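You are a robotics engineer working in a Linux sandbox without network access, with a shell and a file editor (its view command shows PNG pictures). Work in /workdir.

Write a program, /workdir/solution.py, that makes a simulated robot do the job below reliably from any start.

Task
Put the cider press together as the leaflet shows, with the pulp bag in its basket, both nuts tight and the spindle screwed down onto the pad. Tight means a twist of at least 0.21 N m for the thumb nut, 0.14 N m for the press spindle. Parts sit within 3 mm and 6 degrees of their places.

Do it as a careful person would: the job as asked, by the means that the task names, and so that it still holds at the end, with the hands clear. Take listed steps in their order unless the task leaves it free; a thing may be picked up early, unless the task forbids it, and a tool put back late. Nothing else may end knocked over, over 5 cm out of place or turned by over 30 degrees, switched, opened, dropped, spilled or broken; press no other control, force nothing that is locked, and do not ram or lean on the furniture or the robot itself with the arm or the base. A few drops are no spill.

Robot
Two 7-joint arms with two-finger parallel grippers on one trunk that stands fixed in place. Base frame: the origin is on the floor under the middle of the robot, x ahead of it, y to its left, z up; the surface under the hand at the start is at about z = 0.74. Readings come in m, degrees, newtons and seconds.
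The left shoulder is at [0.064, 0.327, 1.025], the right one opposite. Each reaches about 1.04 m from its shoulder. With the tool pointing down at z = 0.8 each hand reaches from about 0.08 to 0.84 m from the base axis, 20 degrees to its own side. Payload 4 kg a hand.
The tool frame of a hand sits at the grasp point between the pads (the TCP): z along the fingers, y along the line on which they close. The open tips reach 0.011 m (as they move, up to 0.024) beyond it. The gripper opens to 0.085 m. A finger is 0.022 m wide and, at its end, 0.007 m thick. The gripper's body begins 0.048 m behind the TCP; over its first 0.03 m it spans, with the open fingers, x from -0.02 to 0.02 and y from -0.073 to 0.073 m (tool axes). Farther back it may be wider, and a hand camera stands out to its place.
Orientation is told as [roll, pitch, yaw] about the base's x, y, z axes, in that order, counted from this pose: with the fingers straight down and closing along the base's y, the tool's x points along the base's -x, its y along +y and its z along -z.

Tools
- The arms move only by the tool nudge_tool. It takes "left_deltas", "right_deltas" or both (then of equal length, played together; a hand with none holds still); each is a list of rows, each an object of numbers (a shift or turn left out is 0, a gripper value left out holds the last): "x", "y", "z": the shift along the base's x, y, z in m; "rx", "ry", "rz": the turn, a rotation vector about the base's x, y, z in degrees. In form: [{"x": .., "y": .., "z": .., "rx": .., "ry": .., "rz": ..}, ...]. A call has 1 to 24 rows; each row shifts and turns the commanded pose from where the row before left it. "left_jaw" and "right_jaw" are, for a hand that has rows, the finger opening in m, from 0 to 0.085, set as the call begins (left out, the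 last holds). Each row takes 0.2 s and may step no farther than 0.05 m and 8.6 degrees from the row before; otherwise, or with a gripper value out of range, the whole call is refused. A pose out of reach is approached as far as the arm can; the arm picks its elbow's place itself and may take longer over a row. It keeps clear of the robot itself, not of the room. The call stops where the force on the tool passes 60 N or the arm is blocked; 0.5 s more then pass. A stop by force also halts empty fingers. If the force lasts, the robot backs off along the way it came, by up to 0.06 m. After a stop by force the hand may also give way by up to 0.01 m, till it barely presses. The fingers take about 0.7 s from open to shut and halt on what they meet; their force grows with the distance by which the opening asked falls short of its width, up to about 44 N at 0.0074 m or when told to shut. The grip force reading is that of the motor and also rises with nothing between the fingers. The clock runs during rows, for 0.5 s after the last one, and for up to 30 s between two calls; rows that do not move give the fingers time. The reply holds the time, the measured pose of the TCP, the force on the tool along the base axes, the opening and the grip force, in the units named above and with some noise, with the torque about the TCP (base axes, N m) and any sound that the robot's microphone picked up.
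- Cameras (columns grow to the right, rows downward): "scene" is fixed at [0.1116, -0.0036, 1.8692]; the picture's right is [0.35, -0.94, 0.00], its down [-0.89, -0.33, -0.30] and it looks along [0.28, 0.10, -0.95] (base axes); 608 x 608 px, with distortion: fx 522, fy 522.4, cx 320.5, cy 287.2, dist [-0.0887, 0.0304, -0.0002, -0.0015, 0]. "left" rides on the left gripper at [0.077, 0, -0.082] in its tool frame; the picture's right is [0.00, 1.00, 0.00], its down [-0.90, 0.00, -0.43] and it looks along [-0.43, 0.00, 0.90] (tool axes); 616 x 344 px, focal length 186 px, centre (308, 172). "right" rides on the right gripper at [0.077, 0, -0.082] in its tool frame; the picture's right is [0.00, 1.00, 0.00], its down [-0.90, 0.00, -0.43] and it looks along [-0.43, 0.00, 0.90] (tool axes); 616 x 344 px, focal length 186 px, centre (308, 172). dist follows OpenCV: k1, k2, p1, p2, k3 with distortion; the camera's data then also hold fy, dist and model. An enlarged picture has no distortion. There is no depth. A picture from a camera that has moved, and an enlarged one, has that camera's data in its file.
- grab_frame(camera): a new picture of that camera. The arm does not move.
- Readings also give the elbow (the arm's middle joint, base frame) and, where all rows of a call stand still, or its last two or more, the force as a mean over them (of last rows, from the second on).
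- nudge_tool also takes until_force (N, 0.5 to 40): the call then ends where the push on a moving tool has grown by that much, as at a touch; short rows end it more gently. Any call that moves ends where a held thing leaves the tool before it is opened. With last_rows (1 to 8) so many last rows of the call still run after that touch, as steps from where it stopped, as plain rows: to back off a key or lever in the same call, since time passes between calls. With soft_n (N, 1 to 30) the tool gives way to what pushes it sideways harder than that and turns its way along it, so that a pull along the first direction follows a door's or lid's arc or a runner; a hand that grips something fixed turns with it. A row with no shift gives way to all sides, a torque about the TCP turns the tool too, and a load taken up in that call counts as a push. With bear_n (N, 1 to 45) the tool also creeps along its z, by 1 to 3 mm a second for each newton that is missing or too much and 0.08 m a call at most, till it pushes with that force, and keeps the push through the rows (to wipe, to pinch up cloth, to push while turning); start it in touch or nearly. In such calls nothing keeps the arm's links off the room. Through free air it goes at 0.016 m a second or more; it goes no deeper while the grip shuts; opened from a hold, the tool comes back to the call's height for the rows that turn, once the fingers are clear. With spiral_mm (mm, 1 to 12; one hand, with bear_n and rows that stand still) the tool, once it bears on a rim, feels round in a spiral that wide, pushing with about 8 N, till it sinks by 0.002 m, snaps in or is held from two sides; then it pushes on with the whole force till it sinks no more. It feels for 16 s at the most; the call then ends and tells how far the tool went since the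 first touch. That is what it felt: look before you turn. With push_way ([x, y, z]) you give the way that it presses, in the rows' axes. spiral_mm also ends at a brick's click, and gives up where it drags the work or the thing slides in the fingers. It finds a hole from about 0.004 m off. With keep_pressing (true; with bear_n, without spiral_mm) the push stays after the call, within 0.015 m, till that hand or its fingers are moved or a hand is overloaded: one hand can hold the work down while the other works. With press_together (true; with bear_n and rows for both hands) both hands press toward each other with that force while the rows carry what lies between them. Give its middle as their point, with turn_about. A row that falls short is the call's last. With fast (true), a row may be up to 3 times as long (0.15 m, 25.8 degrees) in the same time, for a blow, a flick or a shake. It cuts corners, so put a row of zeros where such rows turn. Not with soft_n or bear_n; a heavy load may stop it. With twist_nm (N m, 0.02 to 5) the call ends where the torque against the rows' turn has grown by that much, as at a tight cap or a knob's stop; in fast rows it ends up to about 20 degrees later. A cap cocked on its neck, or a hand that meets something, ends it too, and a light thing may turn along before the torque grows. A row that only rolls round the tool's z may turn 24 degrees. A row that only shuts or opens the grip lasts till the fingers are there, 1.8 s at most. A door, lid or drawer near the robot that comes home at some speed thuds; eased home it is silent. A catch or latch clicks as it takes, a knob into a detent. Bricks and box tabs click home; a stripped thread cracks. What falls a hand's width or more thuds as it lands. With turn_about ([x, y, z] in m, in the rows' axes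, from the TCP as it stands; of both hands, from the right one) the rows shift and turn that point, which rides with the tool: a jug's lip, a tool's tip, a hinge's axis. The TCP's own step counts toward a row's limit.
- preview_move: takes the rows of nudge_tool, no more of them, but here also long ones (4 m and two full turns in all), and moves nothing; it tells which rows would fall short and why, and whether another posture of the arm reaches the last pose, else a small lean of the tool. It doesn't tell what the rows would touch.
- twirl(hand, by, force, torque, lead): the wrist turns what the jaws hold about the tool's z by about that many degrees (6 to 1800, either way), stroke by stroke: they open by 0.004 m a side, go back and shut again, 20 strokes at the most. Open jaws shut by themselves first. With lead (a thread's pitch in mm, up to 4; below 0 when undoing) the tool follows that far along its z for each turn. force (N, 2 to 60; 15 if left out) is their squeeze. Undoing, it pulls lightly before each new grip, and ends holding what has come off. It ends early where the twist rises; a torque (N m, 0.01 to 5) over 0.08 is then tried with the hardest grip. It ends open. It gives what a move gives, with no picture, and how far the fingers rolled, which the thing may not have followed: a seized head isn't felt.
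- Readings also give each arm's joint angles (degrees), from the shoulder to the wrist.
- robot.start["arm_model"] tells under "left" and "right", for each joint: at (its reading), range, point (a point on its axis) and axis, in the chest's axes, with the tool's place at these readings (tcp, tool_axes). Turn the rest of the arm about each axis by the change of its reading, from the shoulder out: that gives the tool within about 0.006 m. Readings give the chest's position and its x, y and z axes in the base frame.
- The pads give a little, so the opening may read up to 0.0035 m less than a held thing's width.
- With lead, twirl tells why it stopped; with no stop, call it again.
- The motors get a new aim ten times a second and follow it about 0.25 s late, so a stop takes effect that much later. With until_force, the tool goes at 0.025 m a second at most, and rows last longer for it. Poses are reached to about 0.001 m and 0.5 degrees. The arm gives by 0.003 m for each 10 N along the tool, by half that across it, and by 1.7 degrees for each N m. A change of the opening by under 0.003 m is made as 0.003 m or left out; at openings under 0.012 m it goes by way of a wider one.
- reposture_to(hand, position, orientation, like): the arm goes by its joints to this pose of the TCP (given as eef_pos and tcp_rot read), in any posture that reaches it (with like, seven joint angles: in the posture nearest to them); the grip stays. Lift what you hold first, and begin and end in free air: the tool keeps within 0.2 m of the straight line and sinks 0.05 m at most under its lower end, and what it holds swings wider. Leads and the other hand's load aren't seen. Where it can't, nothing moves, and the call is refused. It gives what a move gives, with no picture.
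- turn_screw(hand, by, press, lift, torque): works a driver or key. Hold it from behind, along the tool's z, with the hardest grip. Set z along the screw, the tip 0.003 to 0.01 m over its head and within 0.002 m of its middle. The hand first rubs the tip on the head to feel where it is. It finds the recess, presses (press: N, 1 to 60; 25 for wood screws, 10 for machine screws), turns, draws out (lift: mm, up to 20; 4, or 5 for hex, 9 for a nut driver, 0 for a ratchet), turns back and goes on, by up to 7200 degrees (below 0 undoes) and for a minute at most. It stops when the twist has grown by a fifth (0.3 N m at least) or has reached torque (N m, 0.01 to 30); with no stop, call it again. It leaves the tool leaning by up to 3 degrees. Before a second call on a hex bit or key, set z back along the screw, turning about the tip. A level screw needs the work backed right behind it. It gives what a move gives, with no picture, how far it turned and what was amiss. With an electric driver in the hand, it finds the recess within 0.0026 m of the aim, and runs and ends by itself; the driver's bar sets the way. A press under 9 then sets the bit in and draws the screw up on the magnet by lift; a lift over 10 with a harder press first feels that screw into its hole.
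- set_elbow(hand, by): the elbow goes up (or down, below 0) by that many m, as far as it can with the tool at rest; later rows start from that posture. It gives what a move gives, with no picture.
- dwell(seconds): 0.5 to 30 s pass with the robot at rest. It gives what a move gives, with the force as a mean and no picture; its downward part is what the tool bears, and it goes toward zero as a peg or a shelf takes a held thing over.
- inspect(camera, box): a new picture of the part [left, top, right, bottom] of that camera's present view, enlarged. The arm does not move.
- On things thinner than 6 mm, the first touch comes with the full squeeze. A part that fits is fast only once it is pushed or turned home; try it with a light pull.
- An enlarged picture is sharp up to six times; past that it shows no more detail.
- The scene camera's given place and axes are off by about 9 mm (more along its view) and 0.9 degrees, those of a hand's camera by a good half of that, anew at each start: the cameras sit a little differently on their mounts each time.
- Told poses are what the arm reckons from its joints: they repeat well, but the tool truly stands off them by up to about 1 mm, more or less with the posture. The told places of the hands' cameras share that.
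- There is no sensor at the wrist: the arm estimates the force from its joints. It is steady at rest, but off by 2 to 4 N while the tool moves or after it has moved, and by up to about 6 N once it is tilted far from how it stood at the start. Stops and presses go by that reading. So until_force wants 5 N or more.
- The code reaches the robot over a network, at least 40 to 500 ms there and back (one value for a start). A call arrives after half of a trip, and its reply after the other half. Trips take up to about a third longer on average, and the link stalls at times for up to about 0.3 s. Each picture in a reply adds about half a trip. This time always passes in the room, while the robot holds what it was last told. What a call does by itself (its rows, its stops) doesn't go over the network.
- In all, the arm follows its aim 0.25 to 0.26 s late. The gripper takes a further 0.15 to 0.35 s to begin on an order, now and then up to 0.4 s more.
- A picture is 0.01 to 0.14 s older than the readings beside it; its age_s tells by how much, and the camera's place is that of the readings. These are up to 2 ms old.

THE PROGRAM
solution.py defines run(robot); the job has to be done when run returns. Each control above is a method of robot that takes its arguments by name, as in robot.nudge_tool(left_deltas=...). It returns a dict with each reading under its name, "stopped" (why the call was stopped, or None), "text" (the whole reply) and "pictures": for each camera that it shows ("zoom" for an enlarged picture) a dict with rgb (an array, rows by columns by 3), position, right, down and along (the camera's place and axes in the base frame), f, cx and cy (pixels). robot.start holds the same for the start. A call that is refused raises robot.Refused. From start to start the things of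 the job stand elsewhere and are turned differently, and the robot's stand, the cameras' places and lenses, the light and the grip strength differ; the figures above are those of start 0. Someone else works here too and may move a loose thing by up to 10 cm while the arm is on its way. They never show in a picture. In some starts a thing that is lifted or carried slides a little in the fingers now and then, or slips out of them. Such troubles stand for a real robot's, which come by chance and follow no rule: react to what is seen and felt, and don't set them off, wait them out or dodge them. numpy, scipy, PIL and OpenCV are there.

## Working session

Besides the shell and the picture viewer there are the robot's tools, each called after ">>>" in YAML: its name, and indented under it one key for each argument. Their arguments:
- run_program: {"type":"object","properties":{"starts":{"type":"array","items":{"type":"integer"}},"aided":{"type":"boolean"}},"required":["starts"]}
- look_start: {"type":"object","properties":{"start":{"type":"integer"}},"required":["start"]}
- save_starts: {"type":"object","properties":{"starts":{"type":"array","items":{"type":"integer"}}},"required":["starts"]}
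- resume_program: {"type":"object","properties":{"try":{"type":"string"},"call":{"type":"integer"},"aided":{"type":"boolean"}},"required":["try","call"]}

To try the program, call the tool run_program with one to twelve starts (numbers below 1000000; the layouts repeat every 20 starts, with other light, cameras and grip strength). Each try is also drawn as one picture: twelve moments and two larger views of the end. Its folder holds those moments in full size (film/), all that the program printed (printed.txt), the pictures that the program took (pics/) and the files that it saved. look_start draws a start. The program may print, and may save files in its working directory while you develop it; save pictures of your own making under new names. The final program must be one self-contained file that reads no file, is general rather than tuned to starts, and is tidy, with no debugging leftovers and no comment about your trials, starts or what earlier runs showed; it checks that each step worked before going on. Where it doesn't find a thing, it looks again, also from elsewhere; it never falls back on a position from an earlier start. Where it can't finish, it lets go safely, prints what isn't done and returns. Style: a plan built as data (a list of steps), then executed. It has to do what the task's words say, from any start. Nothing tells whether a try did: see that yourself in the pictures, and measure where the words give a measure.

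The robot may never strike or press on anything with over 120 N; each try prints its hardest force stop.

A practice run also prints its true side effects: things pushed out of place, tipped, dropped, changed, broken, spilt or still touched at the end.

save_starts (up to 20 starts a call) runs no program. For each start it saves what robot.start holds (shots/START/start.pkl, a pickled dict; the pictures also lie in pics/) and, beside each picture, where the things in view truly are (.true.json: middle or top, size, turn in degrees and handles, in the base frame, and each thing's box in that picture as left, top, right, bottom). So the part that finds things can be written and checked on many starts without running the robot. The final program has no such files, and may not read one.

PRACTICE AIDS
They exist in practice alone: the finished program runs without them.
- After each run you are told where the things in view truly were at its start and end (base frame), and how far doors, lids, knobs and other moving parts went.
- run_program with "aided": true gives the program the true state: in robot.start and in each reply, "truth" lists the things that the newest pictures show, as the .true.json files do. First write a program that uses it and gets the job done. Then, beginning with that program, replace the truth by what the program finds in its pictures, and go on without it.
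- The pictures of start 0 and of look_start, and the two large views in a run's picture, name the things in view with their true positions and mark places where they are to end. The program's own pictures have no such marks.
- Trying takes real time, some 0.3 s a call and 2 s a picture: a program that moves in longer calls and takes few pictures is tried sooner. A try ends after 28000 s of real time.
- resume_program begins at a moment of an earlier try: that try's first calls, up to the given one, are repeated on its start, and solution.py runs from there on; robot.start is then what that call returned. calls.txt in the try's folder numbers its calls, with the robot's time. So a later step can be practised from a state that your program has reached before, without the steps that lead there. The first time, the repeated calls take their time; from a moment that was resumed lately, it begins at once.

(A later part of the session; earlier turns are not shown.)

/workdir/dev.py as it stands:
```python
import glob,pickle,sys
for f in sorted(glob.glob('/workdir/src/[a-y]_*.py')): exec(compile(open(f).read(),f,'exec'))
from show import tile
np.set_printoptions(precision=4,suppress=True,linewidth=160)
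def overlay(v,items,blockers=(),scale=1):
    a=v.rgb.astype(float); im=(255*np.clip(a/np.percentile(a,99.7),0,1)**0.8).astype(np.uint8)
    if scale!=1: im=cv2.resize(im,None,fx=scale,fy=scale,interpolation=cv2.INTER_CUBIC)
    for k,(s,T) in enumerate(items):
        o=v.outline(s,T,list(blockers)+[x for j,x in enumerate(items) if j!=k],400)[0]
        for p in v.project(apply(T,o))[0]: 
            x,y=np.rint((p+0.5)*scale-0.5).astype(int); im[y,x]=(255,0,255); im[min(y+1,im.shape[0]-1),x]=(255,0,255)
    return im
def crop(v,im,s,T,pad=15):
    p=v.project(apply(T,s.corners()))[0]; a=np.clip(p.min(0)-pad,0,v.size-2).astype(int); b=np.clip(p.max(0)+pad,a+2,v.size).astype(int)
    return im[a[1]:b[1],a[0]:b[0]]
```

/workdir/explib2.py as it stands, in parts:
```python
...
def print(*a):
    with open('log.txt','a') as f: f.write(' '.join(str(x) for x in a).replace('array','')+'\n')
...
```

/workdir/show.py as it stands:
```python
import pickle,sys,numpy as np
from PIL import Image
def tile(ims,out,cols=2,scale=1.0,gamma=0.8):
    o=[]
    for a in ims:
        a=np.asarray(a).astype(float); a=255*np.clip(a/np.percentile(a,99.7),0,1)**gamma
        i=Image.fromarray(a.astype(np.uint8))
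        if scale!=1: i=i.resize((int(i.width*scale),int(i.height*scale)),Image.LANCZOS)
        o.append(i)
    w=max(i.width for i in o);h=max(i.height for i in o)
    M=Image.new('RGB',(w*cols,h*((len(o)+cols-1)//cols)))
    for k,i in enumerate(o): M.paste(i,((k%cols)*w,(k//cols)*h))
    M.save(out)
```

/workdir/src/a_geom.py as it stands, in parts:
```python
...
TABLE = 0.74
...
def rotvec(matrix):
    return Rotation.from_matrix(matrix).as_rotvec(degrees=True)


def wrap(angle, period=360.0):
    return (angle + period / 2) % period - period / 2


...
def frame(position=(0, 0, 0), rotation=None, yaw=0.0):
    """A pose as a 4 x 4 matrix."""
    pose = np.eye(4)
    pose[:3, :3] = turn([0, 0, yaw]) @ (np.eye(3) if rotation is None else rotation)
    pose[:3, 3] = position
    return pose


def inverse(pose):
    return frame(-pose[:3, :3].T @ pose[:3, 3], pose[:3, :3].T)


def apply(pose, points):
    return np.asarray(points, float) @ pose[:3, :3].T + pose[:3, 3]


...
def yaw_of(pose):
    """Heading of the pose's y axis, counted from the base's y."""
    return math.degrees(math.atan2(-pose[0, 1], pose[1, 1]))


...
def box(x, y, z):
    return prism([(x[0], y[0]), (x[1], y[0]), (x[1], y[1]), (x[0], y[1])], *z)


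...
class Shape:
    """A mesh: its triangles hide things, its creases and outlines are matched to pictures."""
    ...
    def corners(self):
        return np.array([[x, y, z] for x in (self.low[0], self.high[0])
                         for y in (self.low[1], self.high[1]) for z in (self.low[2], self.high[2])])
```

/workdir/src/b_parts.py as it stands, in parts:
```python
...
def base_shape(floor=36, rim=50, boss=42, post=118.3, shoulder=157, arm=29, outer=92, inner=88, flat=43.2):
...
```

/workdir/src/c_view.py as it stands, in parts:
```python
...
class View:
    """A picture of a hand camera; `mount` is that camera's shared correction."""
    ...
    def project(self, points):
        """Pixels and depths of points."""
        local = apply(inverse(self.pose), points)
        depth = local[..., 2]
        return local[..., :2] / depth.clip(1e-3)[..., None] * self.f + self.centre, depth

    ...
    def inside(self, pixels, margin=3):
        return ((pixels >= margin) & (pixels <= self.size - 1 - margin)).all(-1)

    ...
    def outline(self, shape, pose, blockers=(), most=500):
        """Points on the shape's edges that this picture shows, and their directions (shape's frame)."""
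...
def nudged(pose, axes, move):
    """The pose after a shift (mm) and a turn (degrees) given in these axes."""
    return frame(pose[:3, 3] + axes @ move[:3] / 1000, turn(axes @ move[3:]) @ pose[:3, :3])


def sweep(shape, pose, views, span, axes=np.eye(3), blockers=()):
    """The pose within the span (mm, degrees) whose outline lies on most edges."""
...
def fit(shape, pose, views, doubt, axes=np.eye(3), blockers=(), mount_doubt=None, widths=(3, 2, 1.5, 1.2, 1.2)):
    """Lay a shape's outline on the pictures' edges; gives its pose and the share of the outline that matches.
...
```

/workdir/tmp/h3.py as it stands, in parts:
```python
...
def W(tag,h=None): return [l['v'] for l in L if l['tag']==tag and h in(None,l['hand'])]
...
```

>>> run_program:
  starts: [2,5,7,8]
  aided: true

```text
start 2: the program ran to its end; ended at 35 s after 17 calls; force stops 0; side effects: none; picture: runs/009_start2/film.png
truly, at the start (base frame, m): press base middle [0.468, -0.018, 0.831], turned -10.0 degrees; pocket ring middle [0.371, 0.243, 0.752], turned -95.0 degrees; stave middle [0.579, 0.439, 0.792], turned -110.0 degrees; stave middle [0.556, 0.377, 0.792], turned -110.0 degrees; stave middle [0.534, 0.315, 0.792], turned -110.0 degrees; stave middle [0.512, 0.253, 0.792], turned -110.0 degrees; stave middle [0.621, 0.424, 0.792], turned -110.0 degrees; stave middle [0.599, 0.362, 0.792], turned -110.0 degrees; stave middle [0.577, 0.3, 0.792], turned -110.0 degrees; stave middle [0.554, 0.238, 0.792], turned -110.0 degrees; top hoop middle [0.412, -0.245, 0.75], turned -93.0 degrees; pulp bag middle [0.396, 0.433, 0.784], turned -26.0 degrees; pressing plate middle [0.363, -0.474, 0.755], turned -65.0 degrees; pressure pad middle [0.678, -0.006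, 0.748], turned -82.0 degrees; cross beam middle [0.554, -0.414, 0.748], turned 101.0 degrees; thumb nut middle [0.773, -0.32, 0.747], turned 170.0 degrees
truly, at the end (base frame, m): press base middle [0.468, -0.018, 0.831], turned -10.0 degrees; pocket ring middle [0.371, 0.243, 0.752], turned -95.0 degrees; stave middle [0.579, 0.439, 0.792], turned -110.0 degrees; stave middle [0.556, 0.377, 0.792], turned -110.0 degrees; stave middle [0.534, 0.315, 0.792], turned -110.0 degrees; stave middle [0.512, 0.253, 0.792], turned -110.0 degrees; stave middle [0.621, 0.424, 0.792], turned -110.0 degrees; stave middle [0.599, 0.362, 0.792], turned -110.0 degrees; stave middle [0.577, 0.3, 0.792], turned -110.0 degrees; stave middle [0.554, 0.238, 0.792], turned -110.0 degrees; top hoop middle [0.412, -0.245, 0.75], turned -93.0 degrees; pulp bag middle [0.396, 0.433, 0.784], turned -26.0 degrees; pressing plate middle [0.363, -0.474, 0.755], turned -65.0 degrees; pressure pad middle [0.678, -0.006, 0.748], turned -82.0 degrees; cross beam middle [0.554, -0.414, 0.748], turned 101.0 degrees; thumb nut middle [0.773, -0.32, 0.747], turned 170.0 degrees

start 5: the program ran to its end; ended at 30 s after 18 calls; force stops 0; side effects: none; picture: runs/009_start5/film.png
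truly, at the start (base frame, m): press base middle [0.427, 0.003, 0.831], turned 177.0 degrees; pocket ring middle [0.299, 0.27, 0.752], turned 80.0 degrees; stave middle [0.433, 0.439, 0.792], turned -94.0 degrees; stave middle [0.429, 0.373, 0.792], turned -94.0 degrees; stave middle [0.424, 0.307, 0.792], turned -94.0 degrees; stave middle [0.42, 0.242, 0.792], turned -94.0 degrees; stave middle [0.478, 0.436, 0.792], turned -94.0 degrees; stave middle [0.474, 0.37, 0.792], turned -94.0 degrees; stave middle [0.469, 0.304, 0.792], turned -94.0 degrees; stave middle [0.465, 0.239, 0.792], turned -94.0 degrees; top hoop middle [0.327, -0.25, 0.75], turned -85.0 degrees; pulp bag middle [0.317, 0.452, 0.784], turned -118.0 degrees; pressing plate middle [0.388, -0.429, 0.755], turned -29.0 degrees; pressure pad middle [0.506, -0.228, 0.748], turned -180.0 degrees; cross beam middle [0.591, -0.306, 0.748], turned -176.0 degrees; thumb nut middle [0.632, -0.391, 0.747], turned -143.0 degrees
truly, at the end (base frame, m): press base middle [0.427, 0.003, 0.831], turned 177.0 degrees; pocket ring middle [0.299, 0.27, 0.752], turned 80.0 degrees; stave middle [0.433, 0.439, 0.792], turned -94.0 degrees; stave middle [0.429, 0.373, 0.792], turned -94.0 degrees; stave middle [0.424, 0.307, 0.792], turned -94.0 degrees; stave middle [0.42, 0.242, 0.792], turned -94.0 degrees; stave middle [0.478, 0.436, 0.792], turned -94.0 degrees; stave middle [0.474, 0.37, 0.792], turned -94.0 degrees; stave middle [0.469, 0.304, 0.792], turned -94.0 degrees; stave middle [0.465, 0.239, 0.792], turned -94.0 degrees; top hoop middle [0.327, -0.25, 0.75], turned -85.0 degrees; pulp bag middle [0.317, 0.452, 0.784], turned -118.0 degrees; pressing plate middle [0.388, -0.429, 0.755], turned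 -29.0 degrees; pressure pad middle [0.506, -0.228, 0.748], turned -180.0 degrees; cross beam middle [0.591, -0.306, 0.748], turned -176.0 degrees; thumb nut middle [0.632, -0.391, 0.747], turned -143.0 degrees

start 7: the program ran to its end; ended at 32 s after 16 calls; force stops 0; side effects: none; picture: runs/009_start7/film.png
truly, at the start (base frame, m): press base middle [0.471, -0.012, 0.831], turned 19.0 degrees; pocket ring middle [0.372, 0.247, 0.752], turned -122.0 degrees; stave middle [0.529, 0.424, 0.792], turned -92.0 degrees; stave middle [0.527, 0.358, 0.792], turned -92.0 degrees; stave middle [0.525, 0.292, 0.792], turned -92.0 degrees; stave middle [0.523, 0.226, 0.792], turned -92.0 degrees; stave middle [0.574, 0.423, 0.792], turned -92.0 degrees; stave middle [0.572, 0.357, 0.792], turned -92.0 degrees; stave middle [0.57, 0.291, 0.792], turned -92.0 degrees; stave middle [0.568, 0.225, 0.792], turned -92.0 degrees; top hoop middle [0.359, -0.309, 0.75], turned 1.0 degrees; pulp bag middle [0.407, 0.46, 0.784], turned -45.0 degrees; pressing plate middle [0.321, -0.473, 0.755], turned 18.0 degrees; pressure pad middle [0.473, -0.345, 0.748], turned 175.0 degrees; cross beam middle [0.627, -0.332, 0.748], turned 44.0 degrees; thumb nut middle [0.44, -0.504, 0.747], turned -144.0 degrees
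truly, at the end (base frame, m): press base middle [0.471, -0.012, 0.831], turned 19.0 degrees; pocket ring middle [0.372, 0.247, 0.752], turned -122.0 degrees; stave middle [0.529, 0.424, 0.792], turned -92.0 degrees; stave middle [0.527, 0.358, 0.792], turned -92.0 degrees; stave middle [0.525, 0.292, 0.792], turned -92.0 degrees; stave middle [0.523, 0.226, 0.792], turned -92.0 degrees; stave middle [0.574, 0.423, 0.792], turned -92.0 degrees; stave middle [0.572, 0.357, 0.792], turned -92.0 degrees; stave middle [0.57, 0.291, 0.792], turned -92.0 degrees; stave middle [0.568, 0.225, 0.792], turned -92.0 degrees; top hoop middle [0.359, -0.309, 0.75], turned 1.0 degrees; pulp bag middle [0.407, 0.46, 0.784], turned -45.0 degrees; pressing plate middle [0.321, -0.473, 0.755], turned 18.0 degrees; pressure pad middle [0.473, -0.345, 0.748], turned 175.0 degrees; cross beam middle [0.627, -0.332, 0.748], turned 44.0 degrees; thumb nut middle [0.44, -0.504, 0.747], turned -144.0 degrees

start 8: the program ran to its end; ended at 10 s after 4 calls; force stops 0; side effects: none; picture: runs/009_start8/film.png
truly, at the start (base frame, m): press base middle [0.479, 0.065, 0.831], turned 15.0 degrees; pocket ring middle [0.428, 0.301, 0.752], turned 13.0 degrees; stave middle [0.619, 0.455, 0.792], turned -86.0 degrees; stave middle [0.624, 0.39, 0.792], turned -86.0 degrees; stave middle [0.628, 0.324, 0.792], turned -86.0 degrees; stave middle [0.633, 0.258, 0.792], turned -86.0 degrees; stave middle [0.664, 0.458, 0.792], turned -86.0 degrees; stave middle [0.668, 0.393, 0.792], turned -86.0 degrees; stave middle [0.673, 0.327, 0.792], turned -86.0 degrees; stave middle [0.677, 0.261, 0.792], turned -86.0 degrees; top hoop middle [0.463, -0.181, 0.75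], turned -168.0 degrees; pulp bag middle [0.421, 0.469, 0.784], turned 135.0 degrees; pressing plate middle [0.442, -0.378, 0.755], turned -173.0 degrees; pressure pad middle [0.556, -0.404, 0.748], turned -140.0 degrees; cross beam middle [0.643, -0.22, 0.748], turned -85.0 degrees; thumb nut middle [0.68, 0.081, 0.747], turned -119.0 degrees
truly, at the end (base frame, m): press base middle [0.479, 0.065, 0.831], turned 15.0 degrees; pocket ring middle [0.428, 0.301, 0.752], turned 13.0 degrees; stave middle [0.619, 0.455, 0.792], turned -86.0 degrees; stave middle [0.624, 0.39, 0.792], turned -86.0 degrees; stave middle [0.628, 0.324, 0.792], turned -86.0 degrees; stave middle [0.633, 0.258, 0.792], turned -86.0 degrees; stave middle [0.664, 0.458, 0.792], turned -86.0 degrees; stave middle [0.668, 0.393, 0.792], turned -86.0 degrees; stave middle [0.673, 0.327, 0.792], turned -86.0 degrees; stave middle [0.677, 0.261, 0.792], turned -86.0 degrees; top hoop middle [0.463, -0.181, 0.75], turned -168.0 degrees; pulp bag middle [0.421, 0.469, 0.784], turned 135.0 degrees; pressing plate middle [0.442, -0.378, 0.755], turned -173.0 degrees; pressure pad middle [0.556, -0.404, 0.748], turned -140.0 degrees; cross beam middle [0.643, -0.22, 0.748], turned -85.0 degrees; thumb nut middle [0.68, 0.081, 0.747], turned -119.0 degrees
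```

```bash
cd /workdir && cat > tmp/v1.py <<'E'
from dev import *
import glob
ims=[]
for s in (2,5,7):
    L=pickle.load(open(f'runs/009_start{s}/log.pkl','rb'))
    print(len(L))
    ims+= [e['pic']['rgb'][:,90:-90] for e in L]
tile(ims,'tmp/o.png',4,0.8)
E
./py tmp/v1.py; cat runs/009_start8/log.txt | cut -c1-150
```

```text
7
8
7
post right [-39.  11. -25.  89.   5.  81. 104.] [-38.6  11.2 -24.5  88.9   4.6  81.1 103.8] (([ 0.3, -0.6, -0.5]), ([0.1, 0.2, 0. ])) 2.9
post left [-39.  11. -25.  89.   5.  81. 104.] [-39.6  10.9 -25.6  89.2   4.6  80.9 103.7] (([-0.2,  0. ,  0.3]), ([-0.1, -0.1,  0. ])) 6.0
l [0.689 0.45  0.914] err (([-0.2, -0.6, -0.6]), ([-0.1,  0.2,  0.1])) q [-15.1  36.3  -2.3  86.6  -8.   33.2  19.2] pred [-1.  0. -2. -0.  2. -0. -2.
skip [0.7642 0.4504 0.9365] -360.0 None
skip [0.7712 0.4625 0.9365] -360.0 None
skip [0.7712 0.4383 0.9365] -360.0 None
skip [0.7782 0.4644 0.9365] -360.0 None
skip [0.7903 0.4574 0.9365] -360.0 None
skip [0.8534 0.4504 0.9208] -360.0 None
skip [0.7922 0.4504 0.9365] -360.0 None
```

View /workdir/tmp/o.png

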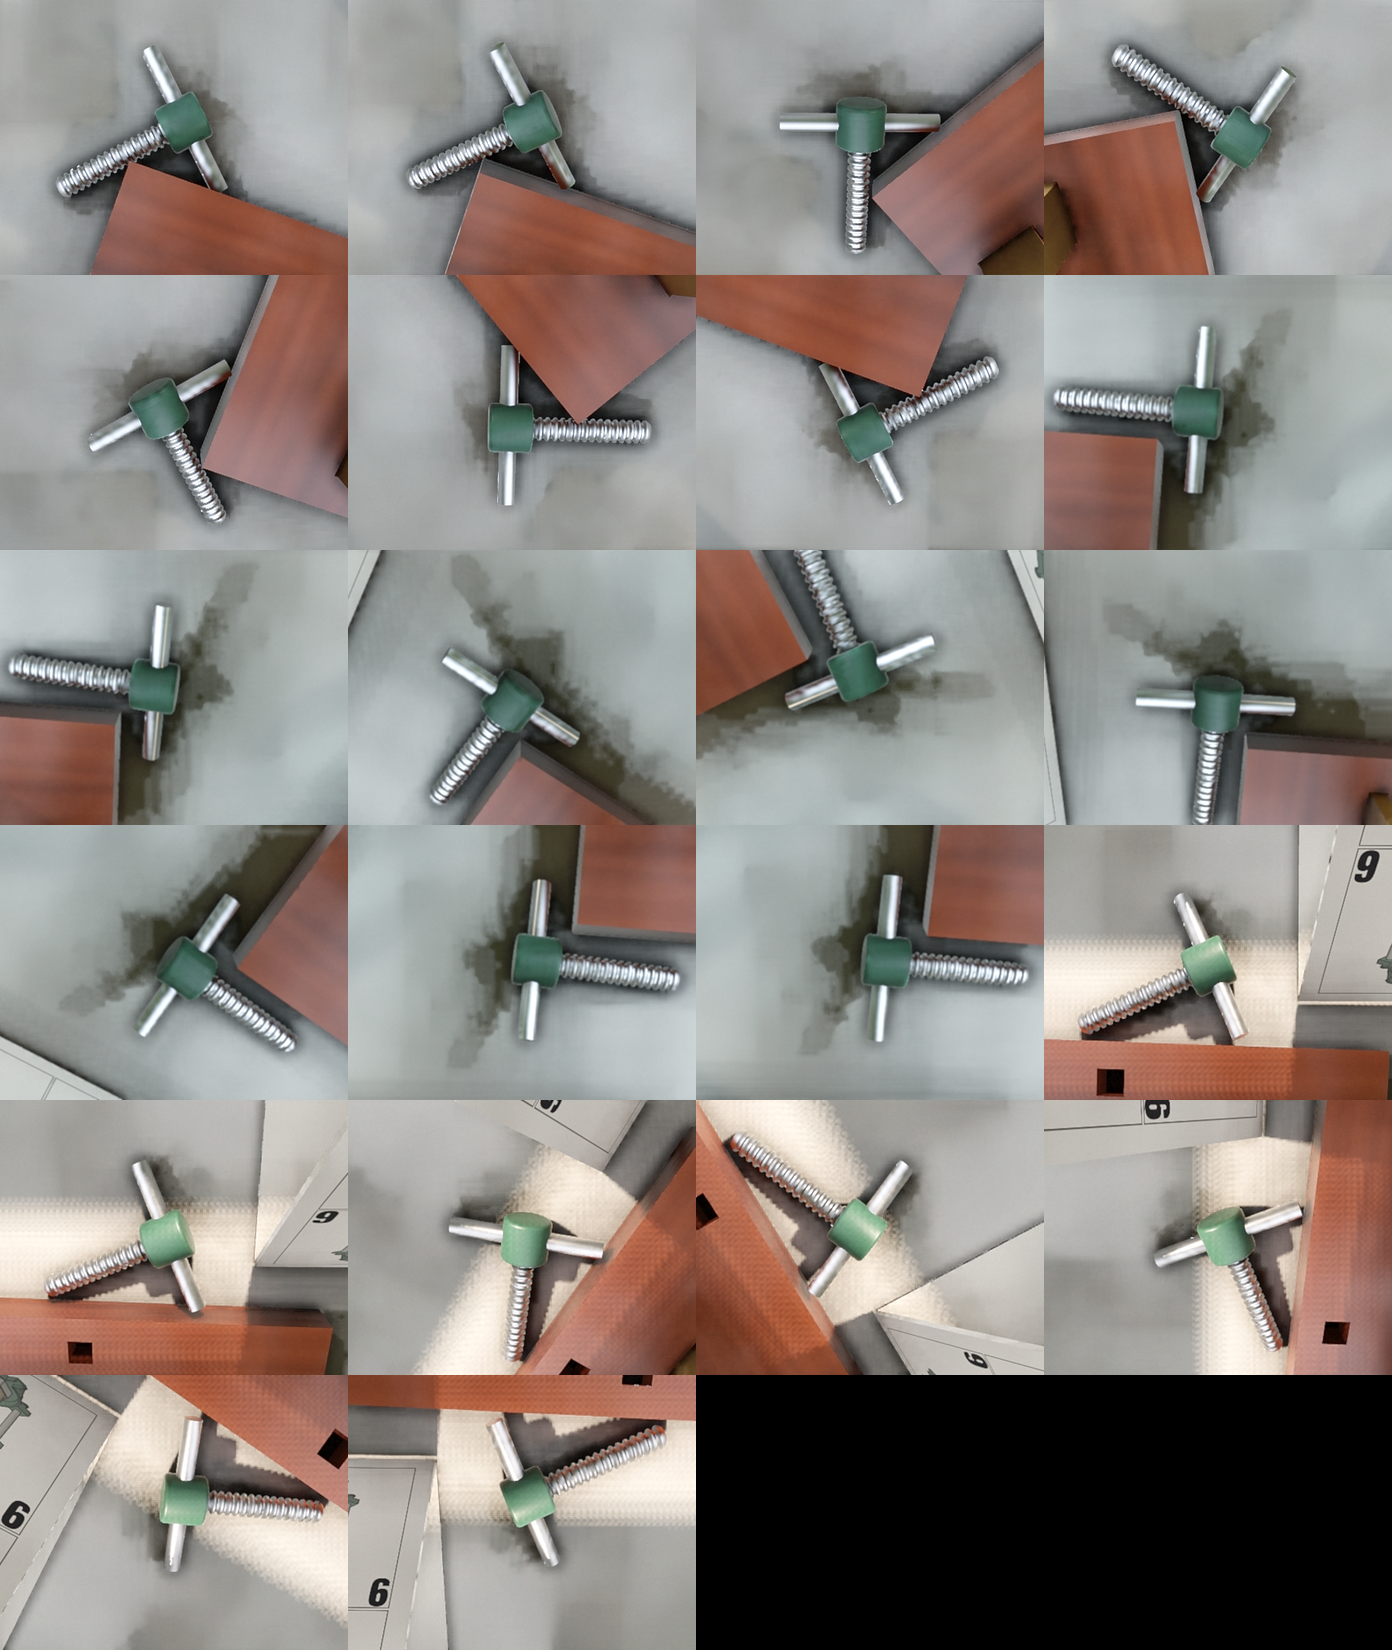

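```bash
cd /workdir
cat > tmp/d.py <<'E'
from dev import *
import json,time
def truth(s):
    out={}
    for cam in ('scene','left','right'):
        for t in json.load(open(f'/workdir/shots/{s}/pics/000_{cam}.true.json'))['things']:
            out[(t['name'],tuple(t.get('centre',t.get('top'))))]=t
    return list(out.values())
def load(s,run='008'):
    L=pickle.load(open(f'/workdir/runs/{run}_start{s}/log.pkl','rb'))
    M={'left':np.eye(4),'right':np.eye(4)}
    for e in L: e['v']=View(e['pic'],M[e['hand']],e['w'])
    return L,M
def true_base(s):
    t=[t for t in truth(s) if t['name']=='press base'][0]
    return frame([*t['centre'][:2],TABLE],yaw=t['yaw'])@frame([0,0.0125,0])
E
cat > tmp/c1.py <<'E'
from d import *
print([(t['name']) for t in truth(1)]); print(truth(1)[0])
# colour statistics
pts={'press base':(0.06,0,0.776),'pulp bag':(0.025,0,0.80),'pressing plate':(0.036,0,0.752),'pressure pad':(0.016,0,0.756),'cross beam':(0.03,0.0,0.756),'thumb nut':(0.009,0,0.754),'top hoop':(0.057,0,0.761)}
for name,(r,_,z) in pts.items():
    out=[]
    for s in range(1,11):
        L,M=load(s)
        for t in truth(s):
            if t['name']!=name: continue
            for e in L:
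                if e['tag']!='survey': continue
                v=e['v']; a=np.radians(t['yaw']+np.array([0,180] if 'beam' in name else np.arange(0,360,30)))
                P=np.c_[t['centre'][0]+r*np.cos(a),t['centre'][1]+r*np.sin(a),np.full(len(a),z)]
                px,_=v.project(P)
                if not v.inside(px,10).all(): continue
                l=np.log(v.rgb.astype(float)+14); g=l.mean(2); w=np.median(l[g>np.median(g)],0)
                c=np.median(l[px[:,1].astype(int),px[:,0].astype(int)],0)-w
                A=c[0]-0.5*(c[1]+c[2]); B=0.866*(c[1]-c[2])
                out.append((np.degrees(np.arctan2(B,A))%360,np.hypot(A,B),c.mean()))
    o=np.array(out); print(name,len(o),'hue',np.percentile(o[:,0],[0,10,50,90,100]).round(0),'sat',np.percentile(o[:,1],[0,10,50,90,100]).round(2),'val',np.percentile(o[:,2],[0,50,100]).round(2))
E
./py tmp/c1.py
```

```text
['press base', 'pocket ring', 'stave', 'stave', 'stave', 'stave', 'stave', 'stave', 'stave', 'stave', 'top hoop', 'pulp bag', 'pressing plate', 'pressure pad', 'cross beam', 'thumb nut']
{'name': 'press base', 'centre': [0.401, 0.096, 0.831], 'size': [0.27, 0.207, 0.182], 'yaw': -90.0, 'tilt': 0, 'foot_top_z': [0.74, 0.922], 'box': [376, 0, 616, 123]}
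press base 20 hue [153. 156. 161. 166. 173.] sat [0.33 0.35 0.39 0.43 0.44] val [-1.09 -0.98 -0.84]
pulp bag 16 hue [36. 38. 39. 43. 45.] sat [0.15 0.17 0.2  0.25 0.32] val [-0.13  0.07  0.23]
pressing plate 14 hue [24. 27. 29. 30. 32.] sat [0.37 0.39 0.43 0.48 0.49] val [-0.4  -0.31 -0.15]
pressure pad 21 hue [150. 153. 156. 162. 169.] sat [0.27 0.34 0.41 0.44 0.45] val [-1.11 -0.94 -0.56]
cross beam 17 hue [152. 155. 158. 162. 163.] sat [0.33 0.41 0.44 0.48 0.5 ] val [-0.97 -0.86 -0.73]
thumb nut 19 hue [46. 47. 50. 53. 54.] sat [0.76 0.87 0.98 1.04 1.09] val [-1.51 -1.13 -0.6 ]
top hoop 12 hue [ 98. 100. 162. 188. 193.] sat [0.04 0.05 0.07 0.1  0.12] val [-0.62 -0.44 -0.36]
```

```bash
cd /workdir && cat > tmp/c2.py <<'E'
from d import *
from scipy.optimize import least_squares
BASE=base_shape()
def calibrate(views,pose):
    singles=[]
    for v in views:
        p=sweep(BASE,pose,[v],(16,16,0,0,0,5))
        p,sh=fit(BASE,p,[v],(4,4,10,.7,.7,2),widths=(4,3,2,2,1.5,1.2))
        singles.append((v,p,sh))
    pts=BASE.corners()*[1,0.5,0.6]+[0,0,0.02]
    mount=views[0].mount
    def res(x):
        mount[:]=nudged(np.eye(4),np.eye(3),x[:6]); P=nudged(pose,np.eye(3),np.r_[x[6:9],0,0,x[9]])
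        return np.concatenate([(v.project(apply(P,pts))[0]-v.project_raw(apply(p,pts))).ravel()*.3 for v,p,sh in singles]+[x[:6]/[5,5,8,.6,.6,.6],[x[8]/1.0]])
    for v in views: v.project_raw=(lambda v:lambda P:(lambda l:l[:,:2]/l[:,2:]*v.f+v.centre)(apply(inverse(v.told),P)))(v)
    x=least_squares(res,np.zeros(10),loss='soft_l1').x; res(x)
    P=nudged(pose,np.eye(3),np.r_[x[6:9],0,0,x[9]])
    P,sh=fit(BASE,P,views,(3,3,float(sys.argv[1]),0,0,1),mount_doubt=(3,3,3,.4,.4,.4),widths=(3,2,2,1.5,1.5,1.2,1.2,1.2,1.2))
    return P,sh,x,[round(s[2],2) for s in singles]
out={}
for s in range(1,11):
    L,M=load(s); T=true_base(s)
    for h in ('left','right'):
        V=[e['v'] for e in L if e['hand']==h and e['tag']=='base']+[[e['v'] for e in L if e['hand']==h and e['tag']=='survey'][2]]
        t=time.time(); P,sh,x,ss=calibrate(V,T)
        m=np.r_[1000*M[h][:3,3],rotvec(M[h][:3,:3])]
        e=[e for e in L if e['hand']==h]; bias=np.mean([q['T'][:3,3]-q['v'].tool[:3,3] for q in e],0)
        print(s,h[0],len(V),'mount',m.round(2),'base err',(1000*(P[:3,3]-T[:3,3])).round(1),round(wrap(yaw_of(P)-yaw_of(T)),1),round(sh,2),min(ss),'bias',(1000*bias).round(1),round(time.time()-t,1))
    out[s]=M
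pickle.dump(out,open('tmp/cal.pkl','wb'))
E
./py tmp/c2.py 0.01; ./py tmp/c2.py 5 | cut -c1-110
```

```text
1 l 5 mount [-3.7  -1.76 -1.37  0.2   0.38 -0.48] base err [-1.   0.4 -0.2] 0.4 0.76 0.76 bias [-0.3 -0.9  0. ] 0.5
1 r 3 mount [ 5.93  9.48 -4.53  0.66 -0.63 -0.79] base err [-2.  -0.6 -0.5] 0.8 0.66 0.57 bias [ 0.7  0.4 -0. ] 0.2
2 l 4 mount [ 0.83 -1.02 -0.43 -0.09 -0.42 -0.18] base err [ 0.4  0.3 -0.1] 0.5 0.81 0.8 bias [ 0.2 -1.2  0.1] 0.3
2 r 5 mount [-1.17 -0.85  1.37  0.28 -0.22 -0.07] base err [-0.3 -1.   0. ] 0.3 0.74 0.71 bias [ 0.6  0.4 -0.1] 0.4
3 l 6 mount [-0.81 -6.81 10.41 -0.15 -0.31  0.65] base err [ 0.4 -0.4 -2.8] -1.2 0.67 0.47 bias [-0.   0.6  0. ] 0.5
3 r 3 mount [ 3.49  1.73 -5.31 -0.06  0.18 -0.85] base err [ 1.3  1.5 -0.3] -0.2 0.74 0.55 bias [-0.2 -0.4 -0.1] 0.2
4 l 5 mount [-2.64 -0.53  6.31  0.24  0.31 -0.33] base err [ 0.   0.9 -0.1] -0.4 0.77 0.74 bias [-0.4  0.5  0.1] 0.4
4 r 5 mount [ 1.93  0.81 -0.15 -0.03  0.22 -0.08] base err [-0.1  2.7 -0.2] -0.7 0.73 0.71 bias [ 0.1 -0.8 -0. ] 0.4
5 l 5 mount [ 2.06 -1.99  5.13 -0.48  0.07 -0.63] base err [1.  0.6 0.4] 0.5 0.76 0.66 bias [ 0.1  0.8 -0.1] 0.4
5 r 5 mount [-2.63 -0.45  2.54 -0.41 -0.17  0.19] base err [ 1.7  2.4 -0.8] 0.3 0.73 0.65 bias [-0.6 -0.6  0. ] 0.4
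6 l 3 mount [-1.99  3.5   4.23 -0.12  0.03  0.32] base err [-1.3  1.3 -0.2] 0.2 0.8 0.79 bias [ 0.4 -0.4 -0. ] 0.2
6 r 4 mount [-2.85  0.28  0.9   0.06  0.09  0.6 ] base err [-0.5 -0.5 -0.2] -0.3 0.67 0.65 bias [0.1 0.6 0. ] 0.3
7 l 4 mount [ 2.36  1.72 -1.45 -0.57 -0.21 -0.18] base err [ 1.7 -0.1 -0.4] -0.6 0.76 0.58 bias [-0.1 -1.   0.2] 0.3
7 r 4 mount [ 1.23 -7.42  2.8  -0.   -0.18 -0.26] base err [-0.3 -2.   0.3] -0.0 0.62 0.48 bias [ 0.7  0.5 -0.3] 0.3
8 l 5 mount [ 0.1   1.11 -2.97  0.01  0.28 -0.31] base err [ 1.7 -2.4 -0.5] -0.1 0.77 0.77 bias [-1.   0.3  0.2] 0.4
8 r 3 mount [-3.22  4.03 -5.5   0.17 -0.08 -0.13] base err [ 0.1 -1.5 -0.3] -0.2 0.79 0.53 bias [ 0.5 -0.3 -0.3] 0.2
9 l 5 mount [ 1.18  0.63 -6.12 -0.31  0.26  0.18] base err [-2.2  0.2 -0.1] -0.4 0.73 0.67 bias [ 0.2 -1.   0.3] 0.5
9 r 5 mount [ 1.69  2.6   1.89  0.15  0.14 -0.11] base err [-1.5 -0.6 -0.2] -0.7 0.77 0.74 bias [0.7 0.8 0.2] 0.4
10 l 5 mount [-1.69  1.9   5.98  0.72  0.29  0.06] base err [-0.9  1.6 -0.7] -0.2 0.81 0.55 bias [ 0.6 -0.6  0.1] 0.4
10 r 4 mount [ 1.89  4.23 -3.41  0.08 -0.21  0.59] base err [ 0.1  0.1 -0.1] -0.4 0.78 0.72 bias [ 0.2  1.  -0.2] 0.3
1 l 5 mount [-3.53 -1.95 -1.09  0.2   0.34 -0.44] base err [-1.1  0.4 -0.6] 0.4 0.77 0.76 bias [-0.3 -0.9  0. 
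1 r 3 mount [ 6.92  8.61 -1.67  0.73 -0.59 -0.97] base err [-1.3 -0.5 -2.4] 1.1 0.64 0.57 bias [ 0.7  0.4 -0. 
2 l 4 mount [ 0.95 -1.39 -0.04 -0.11 -0.43 -0.18] base err [ 0.4  0.3 -0.6] 0.5 0.81 0.8 bias [ 0.2 -1.2  0.1]
2 r 5 mount [-1.06 -0.65  1.15  0.29 -0.24 -0.06] base err [-0.2 -1.   0.3] 0.3 0.74 0.71 bias [ 0.6  0.4 -0.1
3 l 6 mount [-2.28 -5.65  8.79 -0.2   0.02  0.28] base err [ 0.5 -0.4 -0.3] -0.5 0.74 0.47 bias [-0.   0.6  0.
3 r 3 mount [ 3.6   2.13 -5.74 -0.04  0.13 -0.83] base err [1.2 1.5 0.2] -0.3 0.74 0.55 bias [-0.2 -0.4 -0.1] 
4 l 5 mount [-2.65 -0.5   6.28  0.24  0.31 -0.33] base err [ 0.   0.9 -0. ] -0.4 0.77 0.74 bias [-0.4  0.5  0.
4 r 5 mount [ 1.71  0.46  0.2  -0.04  0.26 -0.12] base err [-0.2  2.7 -0.7] -0.6 0.74 0.71 bias [ 0.1 -0.8 -0.
5 l 5 mount [ 1.98 -1.72  4.88 -0.46  0.09 -0.65] base err [1.  0.7 0.7] 0.5 0.76 0.66 bias [ 0.1  0.8 -0.1] 0
5 r 5 mount [-3.24 -1.67  3.27 -0.53 -0.02  0.01] base err [ 1.6  2.5 -1.9] 0.5 0.74 0.65 bias [-0.6 -0.6  0. 
6 l 3 mount [-2.25  2.87  4.94 -0.15  0.07  0.28] base err [-1.1  1.3 -1. ] 0.2 0.8 0.79 bias [ 0.4 -0.4 -0. ]
6 r 4 mount [-2.63 -0.16  1.47  0.06  0.05  0.59] base err [-0.5 -0.4 -1. ] -0.3 0.68 0.65 bias [0.1 0.6 0. ] 
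7 l 4 mount [ 2.66  1.11 -0.43 -0.56 -0.26 -0.17] base err [ 1.7 -0.3 -1.5] -0.6 0.76 0.58 bias [-0.1 -1.   0.
7 r 4 mount [ 3.79 -4.37 -0.79  0.09 -0.55 -0.13] base err [-0.  -3.2  5.2] -0.2 0.66 0.48 bias [ 0.7  0.5 -0.
8 l 5 mount [ 0.49  0.48 -2.3  -0.02  0.21 -0.31] base err [ 1.7 -2.4 -1.3] -0.1 0.77 0.77 bias [-1.   0.3  0.
8 r 3 mount [-3.11  3.68 -5.2   0.14 -0.09 -0.12] base err [ 0.2 -1.5 -0.6] -0.2 0.79 0.53 bias [ 0.5 -0.3 -0.
9 l 5 mount [ 1.41  0.21 -5.41 -0.31  0.2   0.3 ] base err [-2.3  0.2 -1. ] -0.5 0.74 0.67 bias [ 0.2 -1.   0.
9 r 5 mount [ 1.51  2.48  2.14  0.16  0.19 -0.17] base err [-1.6 -0.6 -0.6] -0.7 0.77 0.74 bias [0.7 0.8 0.2] 
10 l 5 mount [-2.    2.5   5.44  0.75  0.37 -0.05] base err [-0.9  1.6  0. ] -0.0 0.81 0.55 bias [ 0.6 -0.6  0
10 r 4 mount [ 1.98  4.33 -3.54  0.08 -0.23  0.6 ] base err [0.1 0.1 0. ] -0.4 0.78 0.72 bias [ 0.2  1.  -0.2]
```

```bash
cd /workdir && cat tmp/h3.py | head -30; cat > tmp/v3.py <<'E'
from d import *
L=pickle.load(open('runs/007_start0/log.pkl','rb'))
print([(e['tag'],e['hand'][0],round(e['pic']['f'])) for e in L])
ims=[e['pic']['rgb'] for e in L if e['tag'].startswith('fing')]
tile(ims,'tmp/o.png',2,1,0.5)
E
./py tmp/v3.py
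```

```text
import h1
from h2 import *
L=h1.L+pickle.load(open('runs/006_start0/log.pkl','rb'))+pickle.load(open('runs/007_start0/log.pkl','rb'))
M={h:frame(cal[h][:3],turn(np.degrees(cal[h][3:6]))) for h in cal}
for l in L: l['v']=View(l['pic'],M[l['hand']],l['w'])
def W(tag,h=None): return [l['v'] for l in L if l['tag']==tag and h in(None,l['hand'])]
def tri(*obs):
    A=np.zeros((3,3));b=np.zeros(3)
    for v,px in obs:
        d=unit(v.pose[:3,:3]@np.r_[(np.array(px)-v.centre)/v.f,1]); P=np.eye(3)-np.outer(d,d); A+=P;b+=P@v.pose[:3,3]
    return np.linalg.solve(A,b)
if __name__=='__main__':
    rep('ring',W('ring'),(0.286,0.373),-76,8,np.arange(0.035,0.07,0.00025),np.arange(0.735,0.772,0.0005))
    x=rep('boss',W('base','left'),(0.4255,0.1),0,8,np.arange(0.03,0.06,0.00025),np.arange(0.755,0.795,0.0005))
    y=rep('bossR',W('base','right'),(0.4255,0.1),0,8,np.arange(0.03,0.06,0.00025),np.arange(0.755,0.795,0.0005))
    rep('rim',W('base','left'),x[:2]/1e3,0,24,np.arange(0.07,0.1,0.00025),np.arange(0.755,0.8,0.0005),False)
    rep('rimR',W('base','right'),y[:2]/1e3,0,24,np.arange(0.07,0.1,0.00025),np.arange(0.755,0.8,0.0005),False)
    rep('hoop',W('hoop'),(0.364,-0.138),-96,8,np.arange(0.04,0.075,0.00025),np.arange(0.735,0.772,0.0005))
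    rep('plate',W('plate'),(0.43,-0.383),0,32,np.arange(0.01,0.05,0.00025),np.arange(0.735,0.778,0.0005),False)
    rep('nut',W('nut'),(0.297,-0.275),0,32,np.arange(0.002,0.02,0.00025),np.arange(0.735,0.76,0.0005),False)
    rep('bag',W('bag'),(0.273,0.518),0,32,np.arange(0.004,0.045,0.00025),np.arange(0.79,0.835,0.0005),False)
    rep('post',W('post'),(0.425,0.221),0,16,np.arange(0.001,0.012,0.00025),np.arange(0.88,0.93,0.0005),False)
    rep('pad',W('base','left')+W('post')[:1]+W('padheld'),(0.256,0.187),0,32,np.arange(0.004,0.03,0.00025),np.arange(0.735,0.762,0.0005),False)
    rep('head',W('spindle')+W('rack'),(0.59,0.335),0,32,np.arange(0.004,0.02,0.00025),np.arange(0.79,0.85,0.0005),False)
    tile(ims,'tmp/a.png',6,0.6,gamma=1)
[('hoopheld', 'r', 213), ('hoopunder', 'l', 747), ('hoopunder', 'l', 777), ('plateheld', 'r', 213), ('plateunder', 'l', 967), ('plateunder', 'l', 1011), ('beamheld', 'r', 213), ('beamunder', 'l', 808), ('beamunder', 'l', 846), ('ringheld', 'l', 213), ('ringunder', 'r', 751), ('ringunder', 'r', 778), ('padheld', 'l', 213), ('padunder', 'r', 1099), ('padunder', 'r', 1099), ('fing0.085000', 'l', 186), ('fing0.060000', 'l', 186), ('fing0.040000', 'l', 186), ('fing0.020000', 'l', 186)]
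```

View /workdir/tmp/o.png

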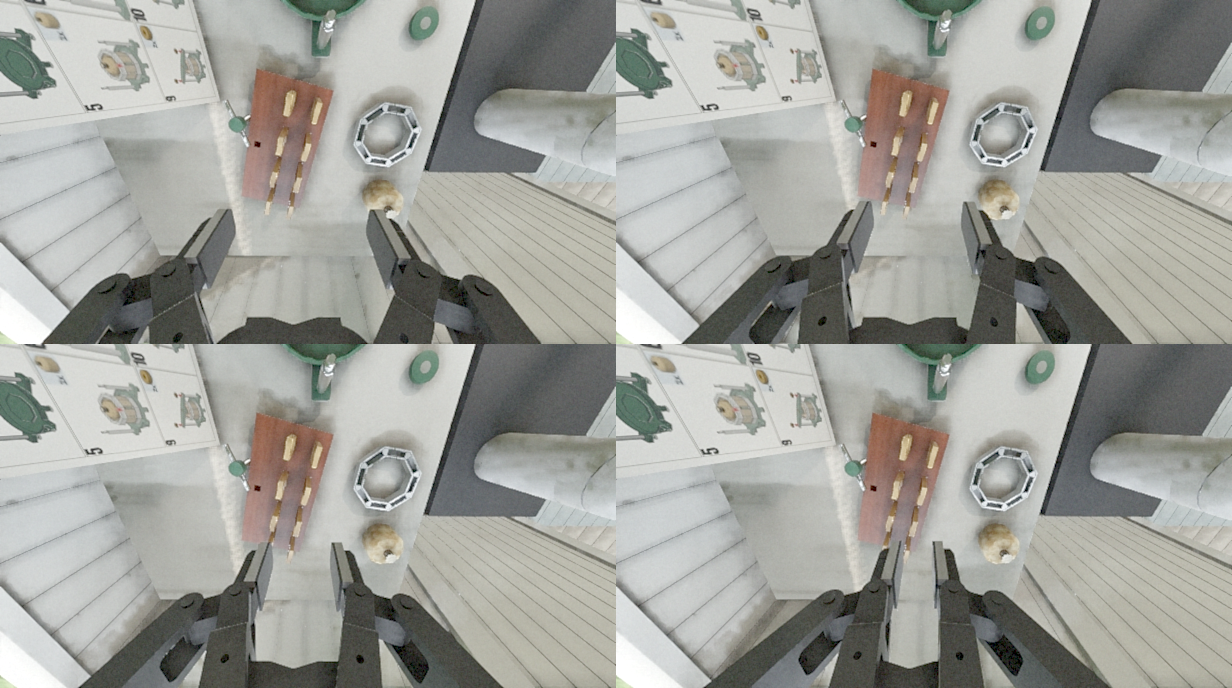

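```bash
cd /workdir && cat > tmp/v3.py <<'E'
from h3 import *
import dev
def tips(w): return 0.0108+math.sqrt(0.0575**2-(w/2-0.0055)**2)-0.044
def pads(w,thick=7.2,extra=0.0):
    g,t=500*w+extra,1000*tips(w)
    return Shape(box((-11,11),(g,g+thick),(t-37.5,t))+box((-11,11),(-g-thick,-g),(t-37.5,t)))
dev.fingers=lambda w: Shape([],box((-22,22),(-40,40),(-120,-48)))
ims=[]
for l in L:
    if l['tag'].startswith('fing'):
        v=View(l['pic'],M[l['hand']],l['w']); v.__class__.outline.__globals__['fingers']=dev.fingers
        S=pads(v.opening); P,sh=fit(S,v.tool,[v],(2,2,2,0,0,0),v.tool[:3,:3],widths=(2,1.5,1,1,.8,.8))
        print(v.opening,(1000*(inverse(v.tool)@P)[:3,3]).round(2),sh)
        ims.append(overlay(v,[(S,P)],scale=5)[5*185:5*305,5*170:5*440])
tile(ims,'tmp/o.png',1,0.75,0.6)
E
./py tmp/v3.py
```

```text
0.0851 [ 0.18 -0.67 -0.42] 0.6058324719237093
0.0605 [-0.3  -0.73  0.04] 0.6544314104822246
0.0403 [-0.22 -0.74  0.08] 0.6333138273954799
0.0205 [-0.54 -0.72  0.26] 0.5840168254325365
```

View /workdir/tmp/o.png

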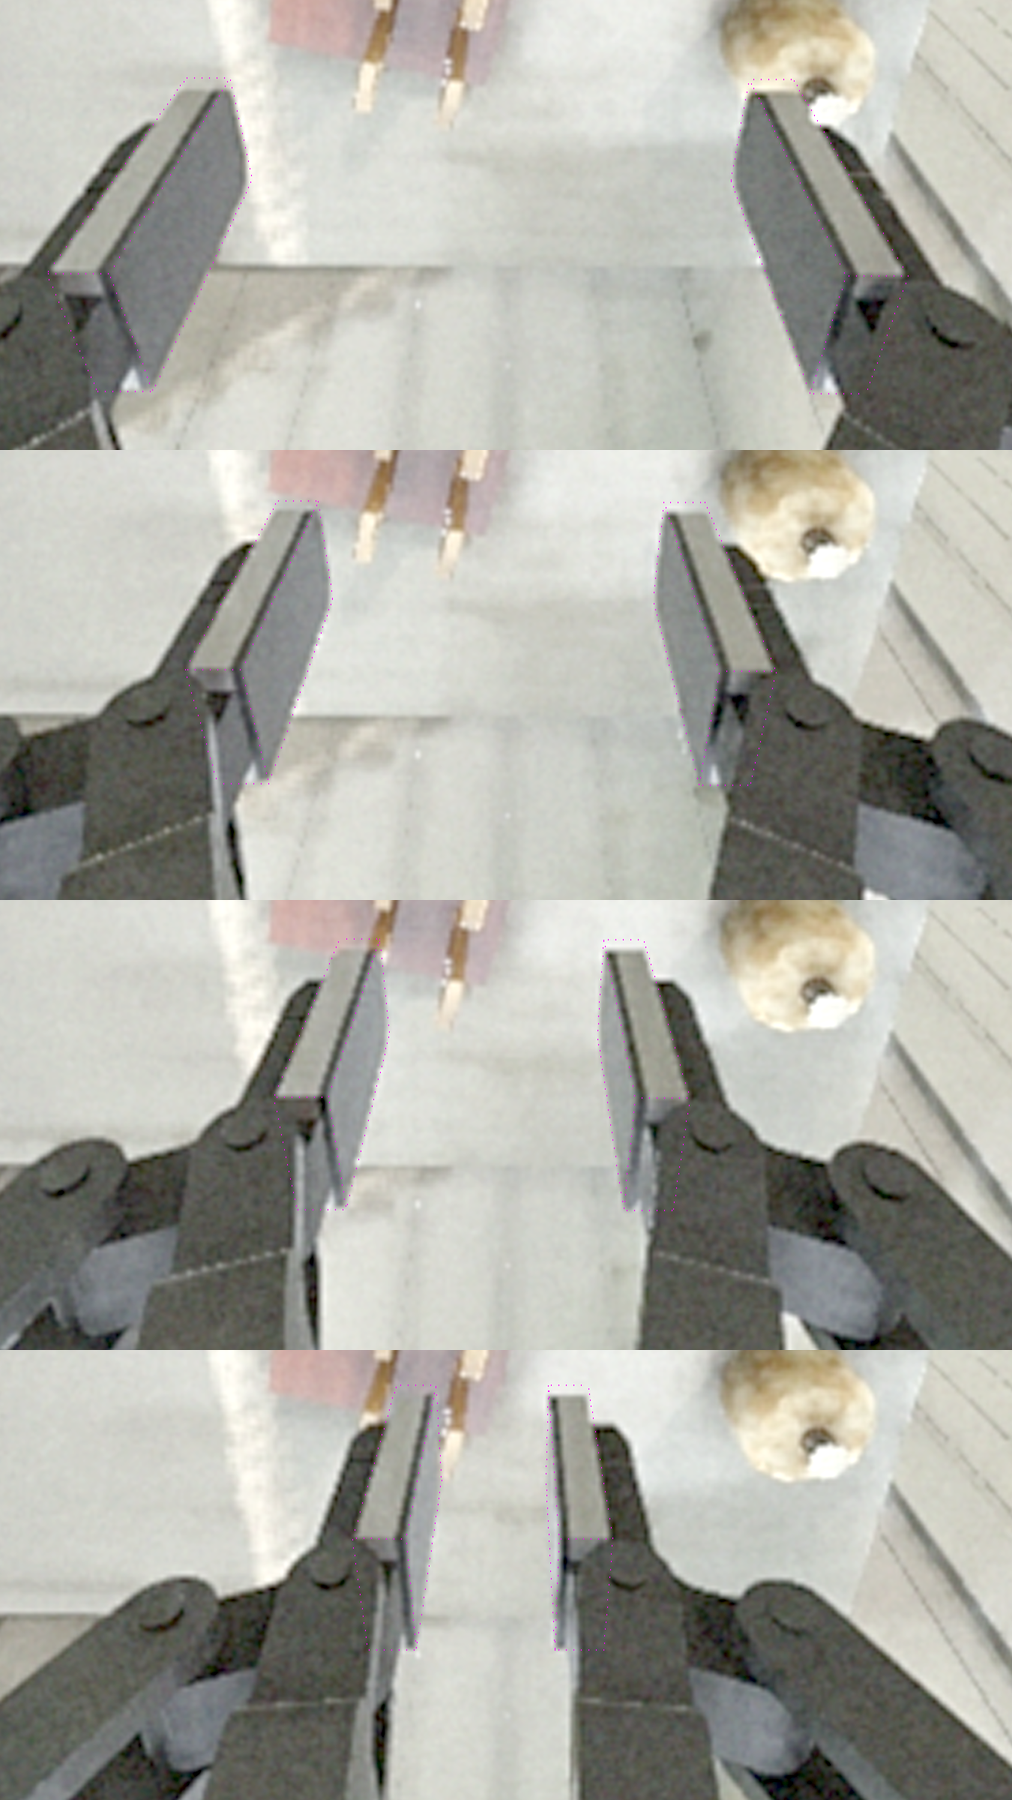

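```bash
cd /workdir && cat > tmp/v3.py <<'E'
from h3 import *
from PIL import Image
import glob
ims=[W('hoopunder')[0].rgb,W('ringunder')[0].rgb]
print(sorted(glob.glob('runs/007_start0/film/*')))
ims+=[np.array(Image.open(f).convert('RGB').resize((616,462))) for f in sorted(glob.glob('runs/007_start0/film/*'))[2:6:3]]
ims+=[l['v'].rgb for l in L if 'leaf' in l['tag']][:2]
tile(ims,'tmp/o.png',2,1,0.7)
E
./py tmp/v3.py
```

```text
['runs/007_start0/film/00_0s.png', 'runs/007_start0/film/01_16s.png', 'runs/007_start0/film/02_27s.png', 'runs/007_start0/film/03_43s.png', 'runs/007_start0/film/04_55s.png', 'runs/007_start0/film/05_69s.png', 'runs/007_start0/film/06_81s.png', 'runs/007_start0/film/07_95s.png', 'runs/007_start0/film/08_106s.png', 'runs/007_start0/film/09_129s.png', 'runs/007_start0/film/10_144s.png', 'runs/007_start0/film/11_154s.png']
```

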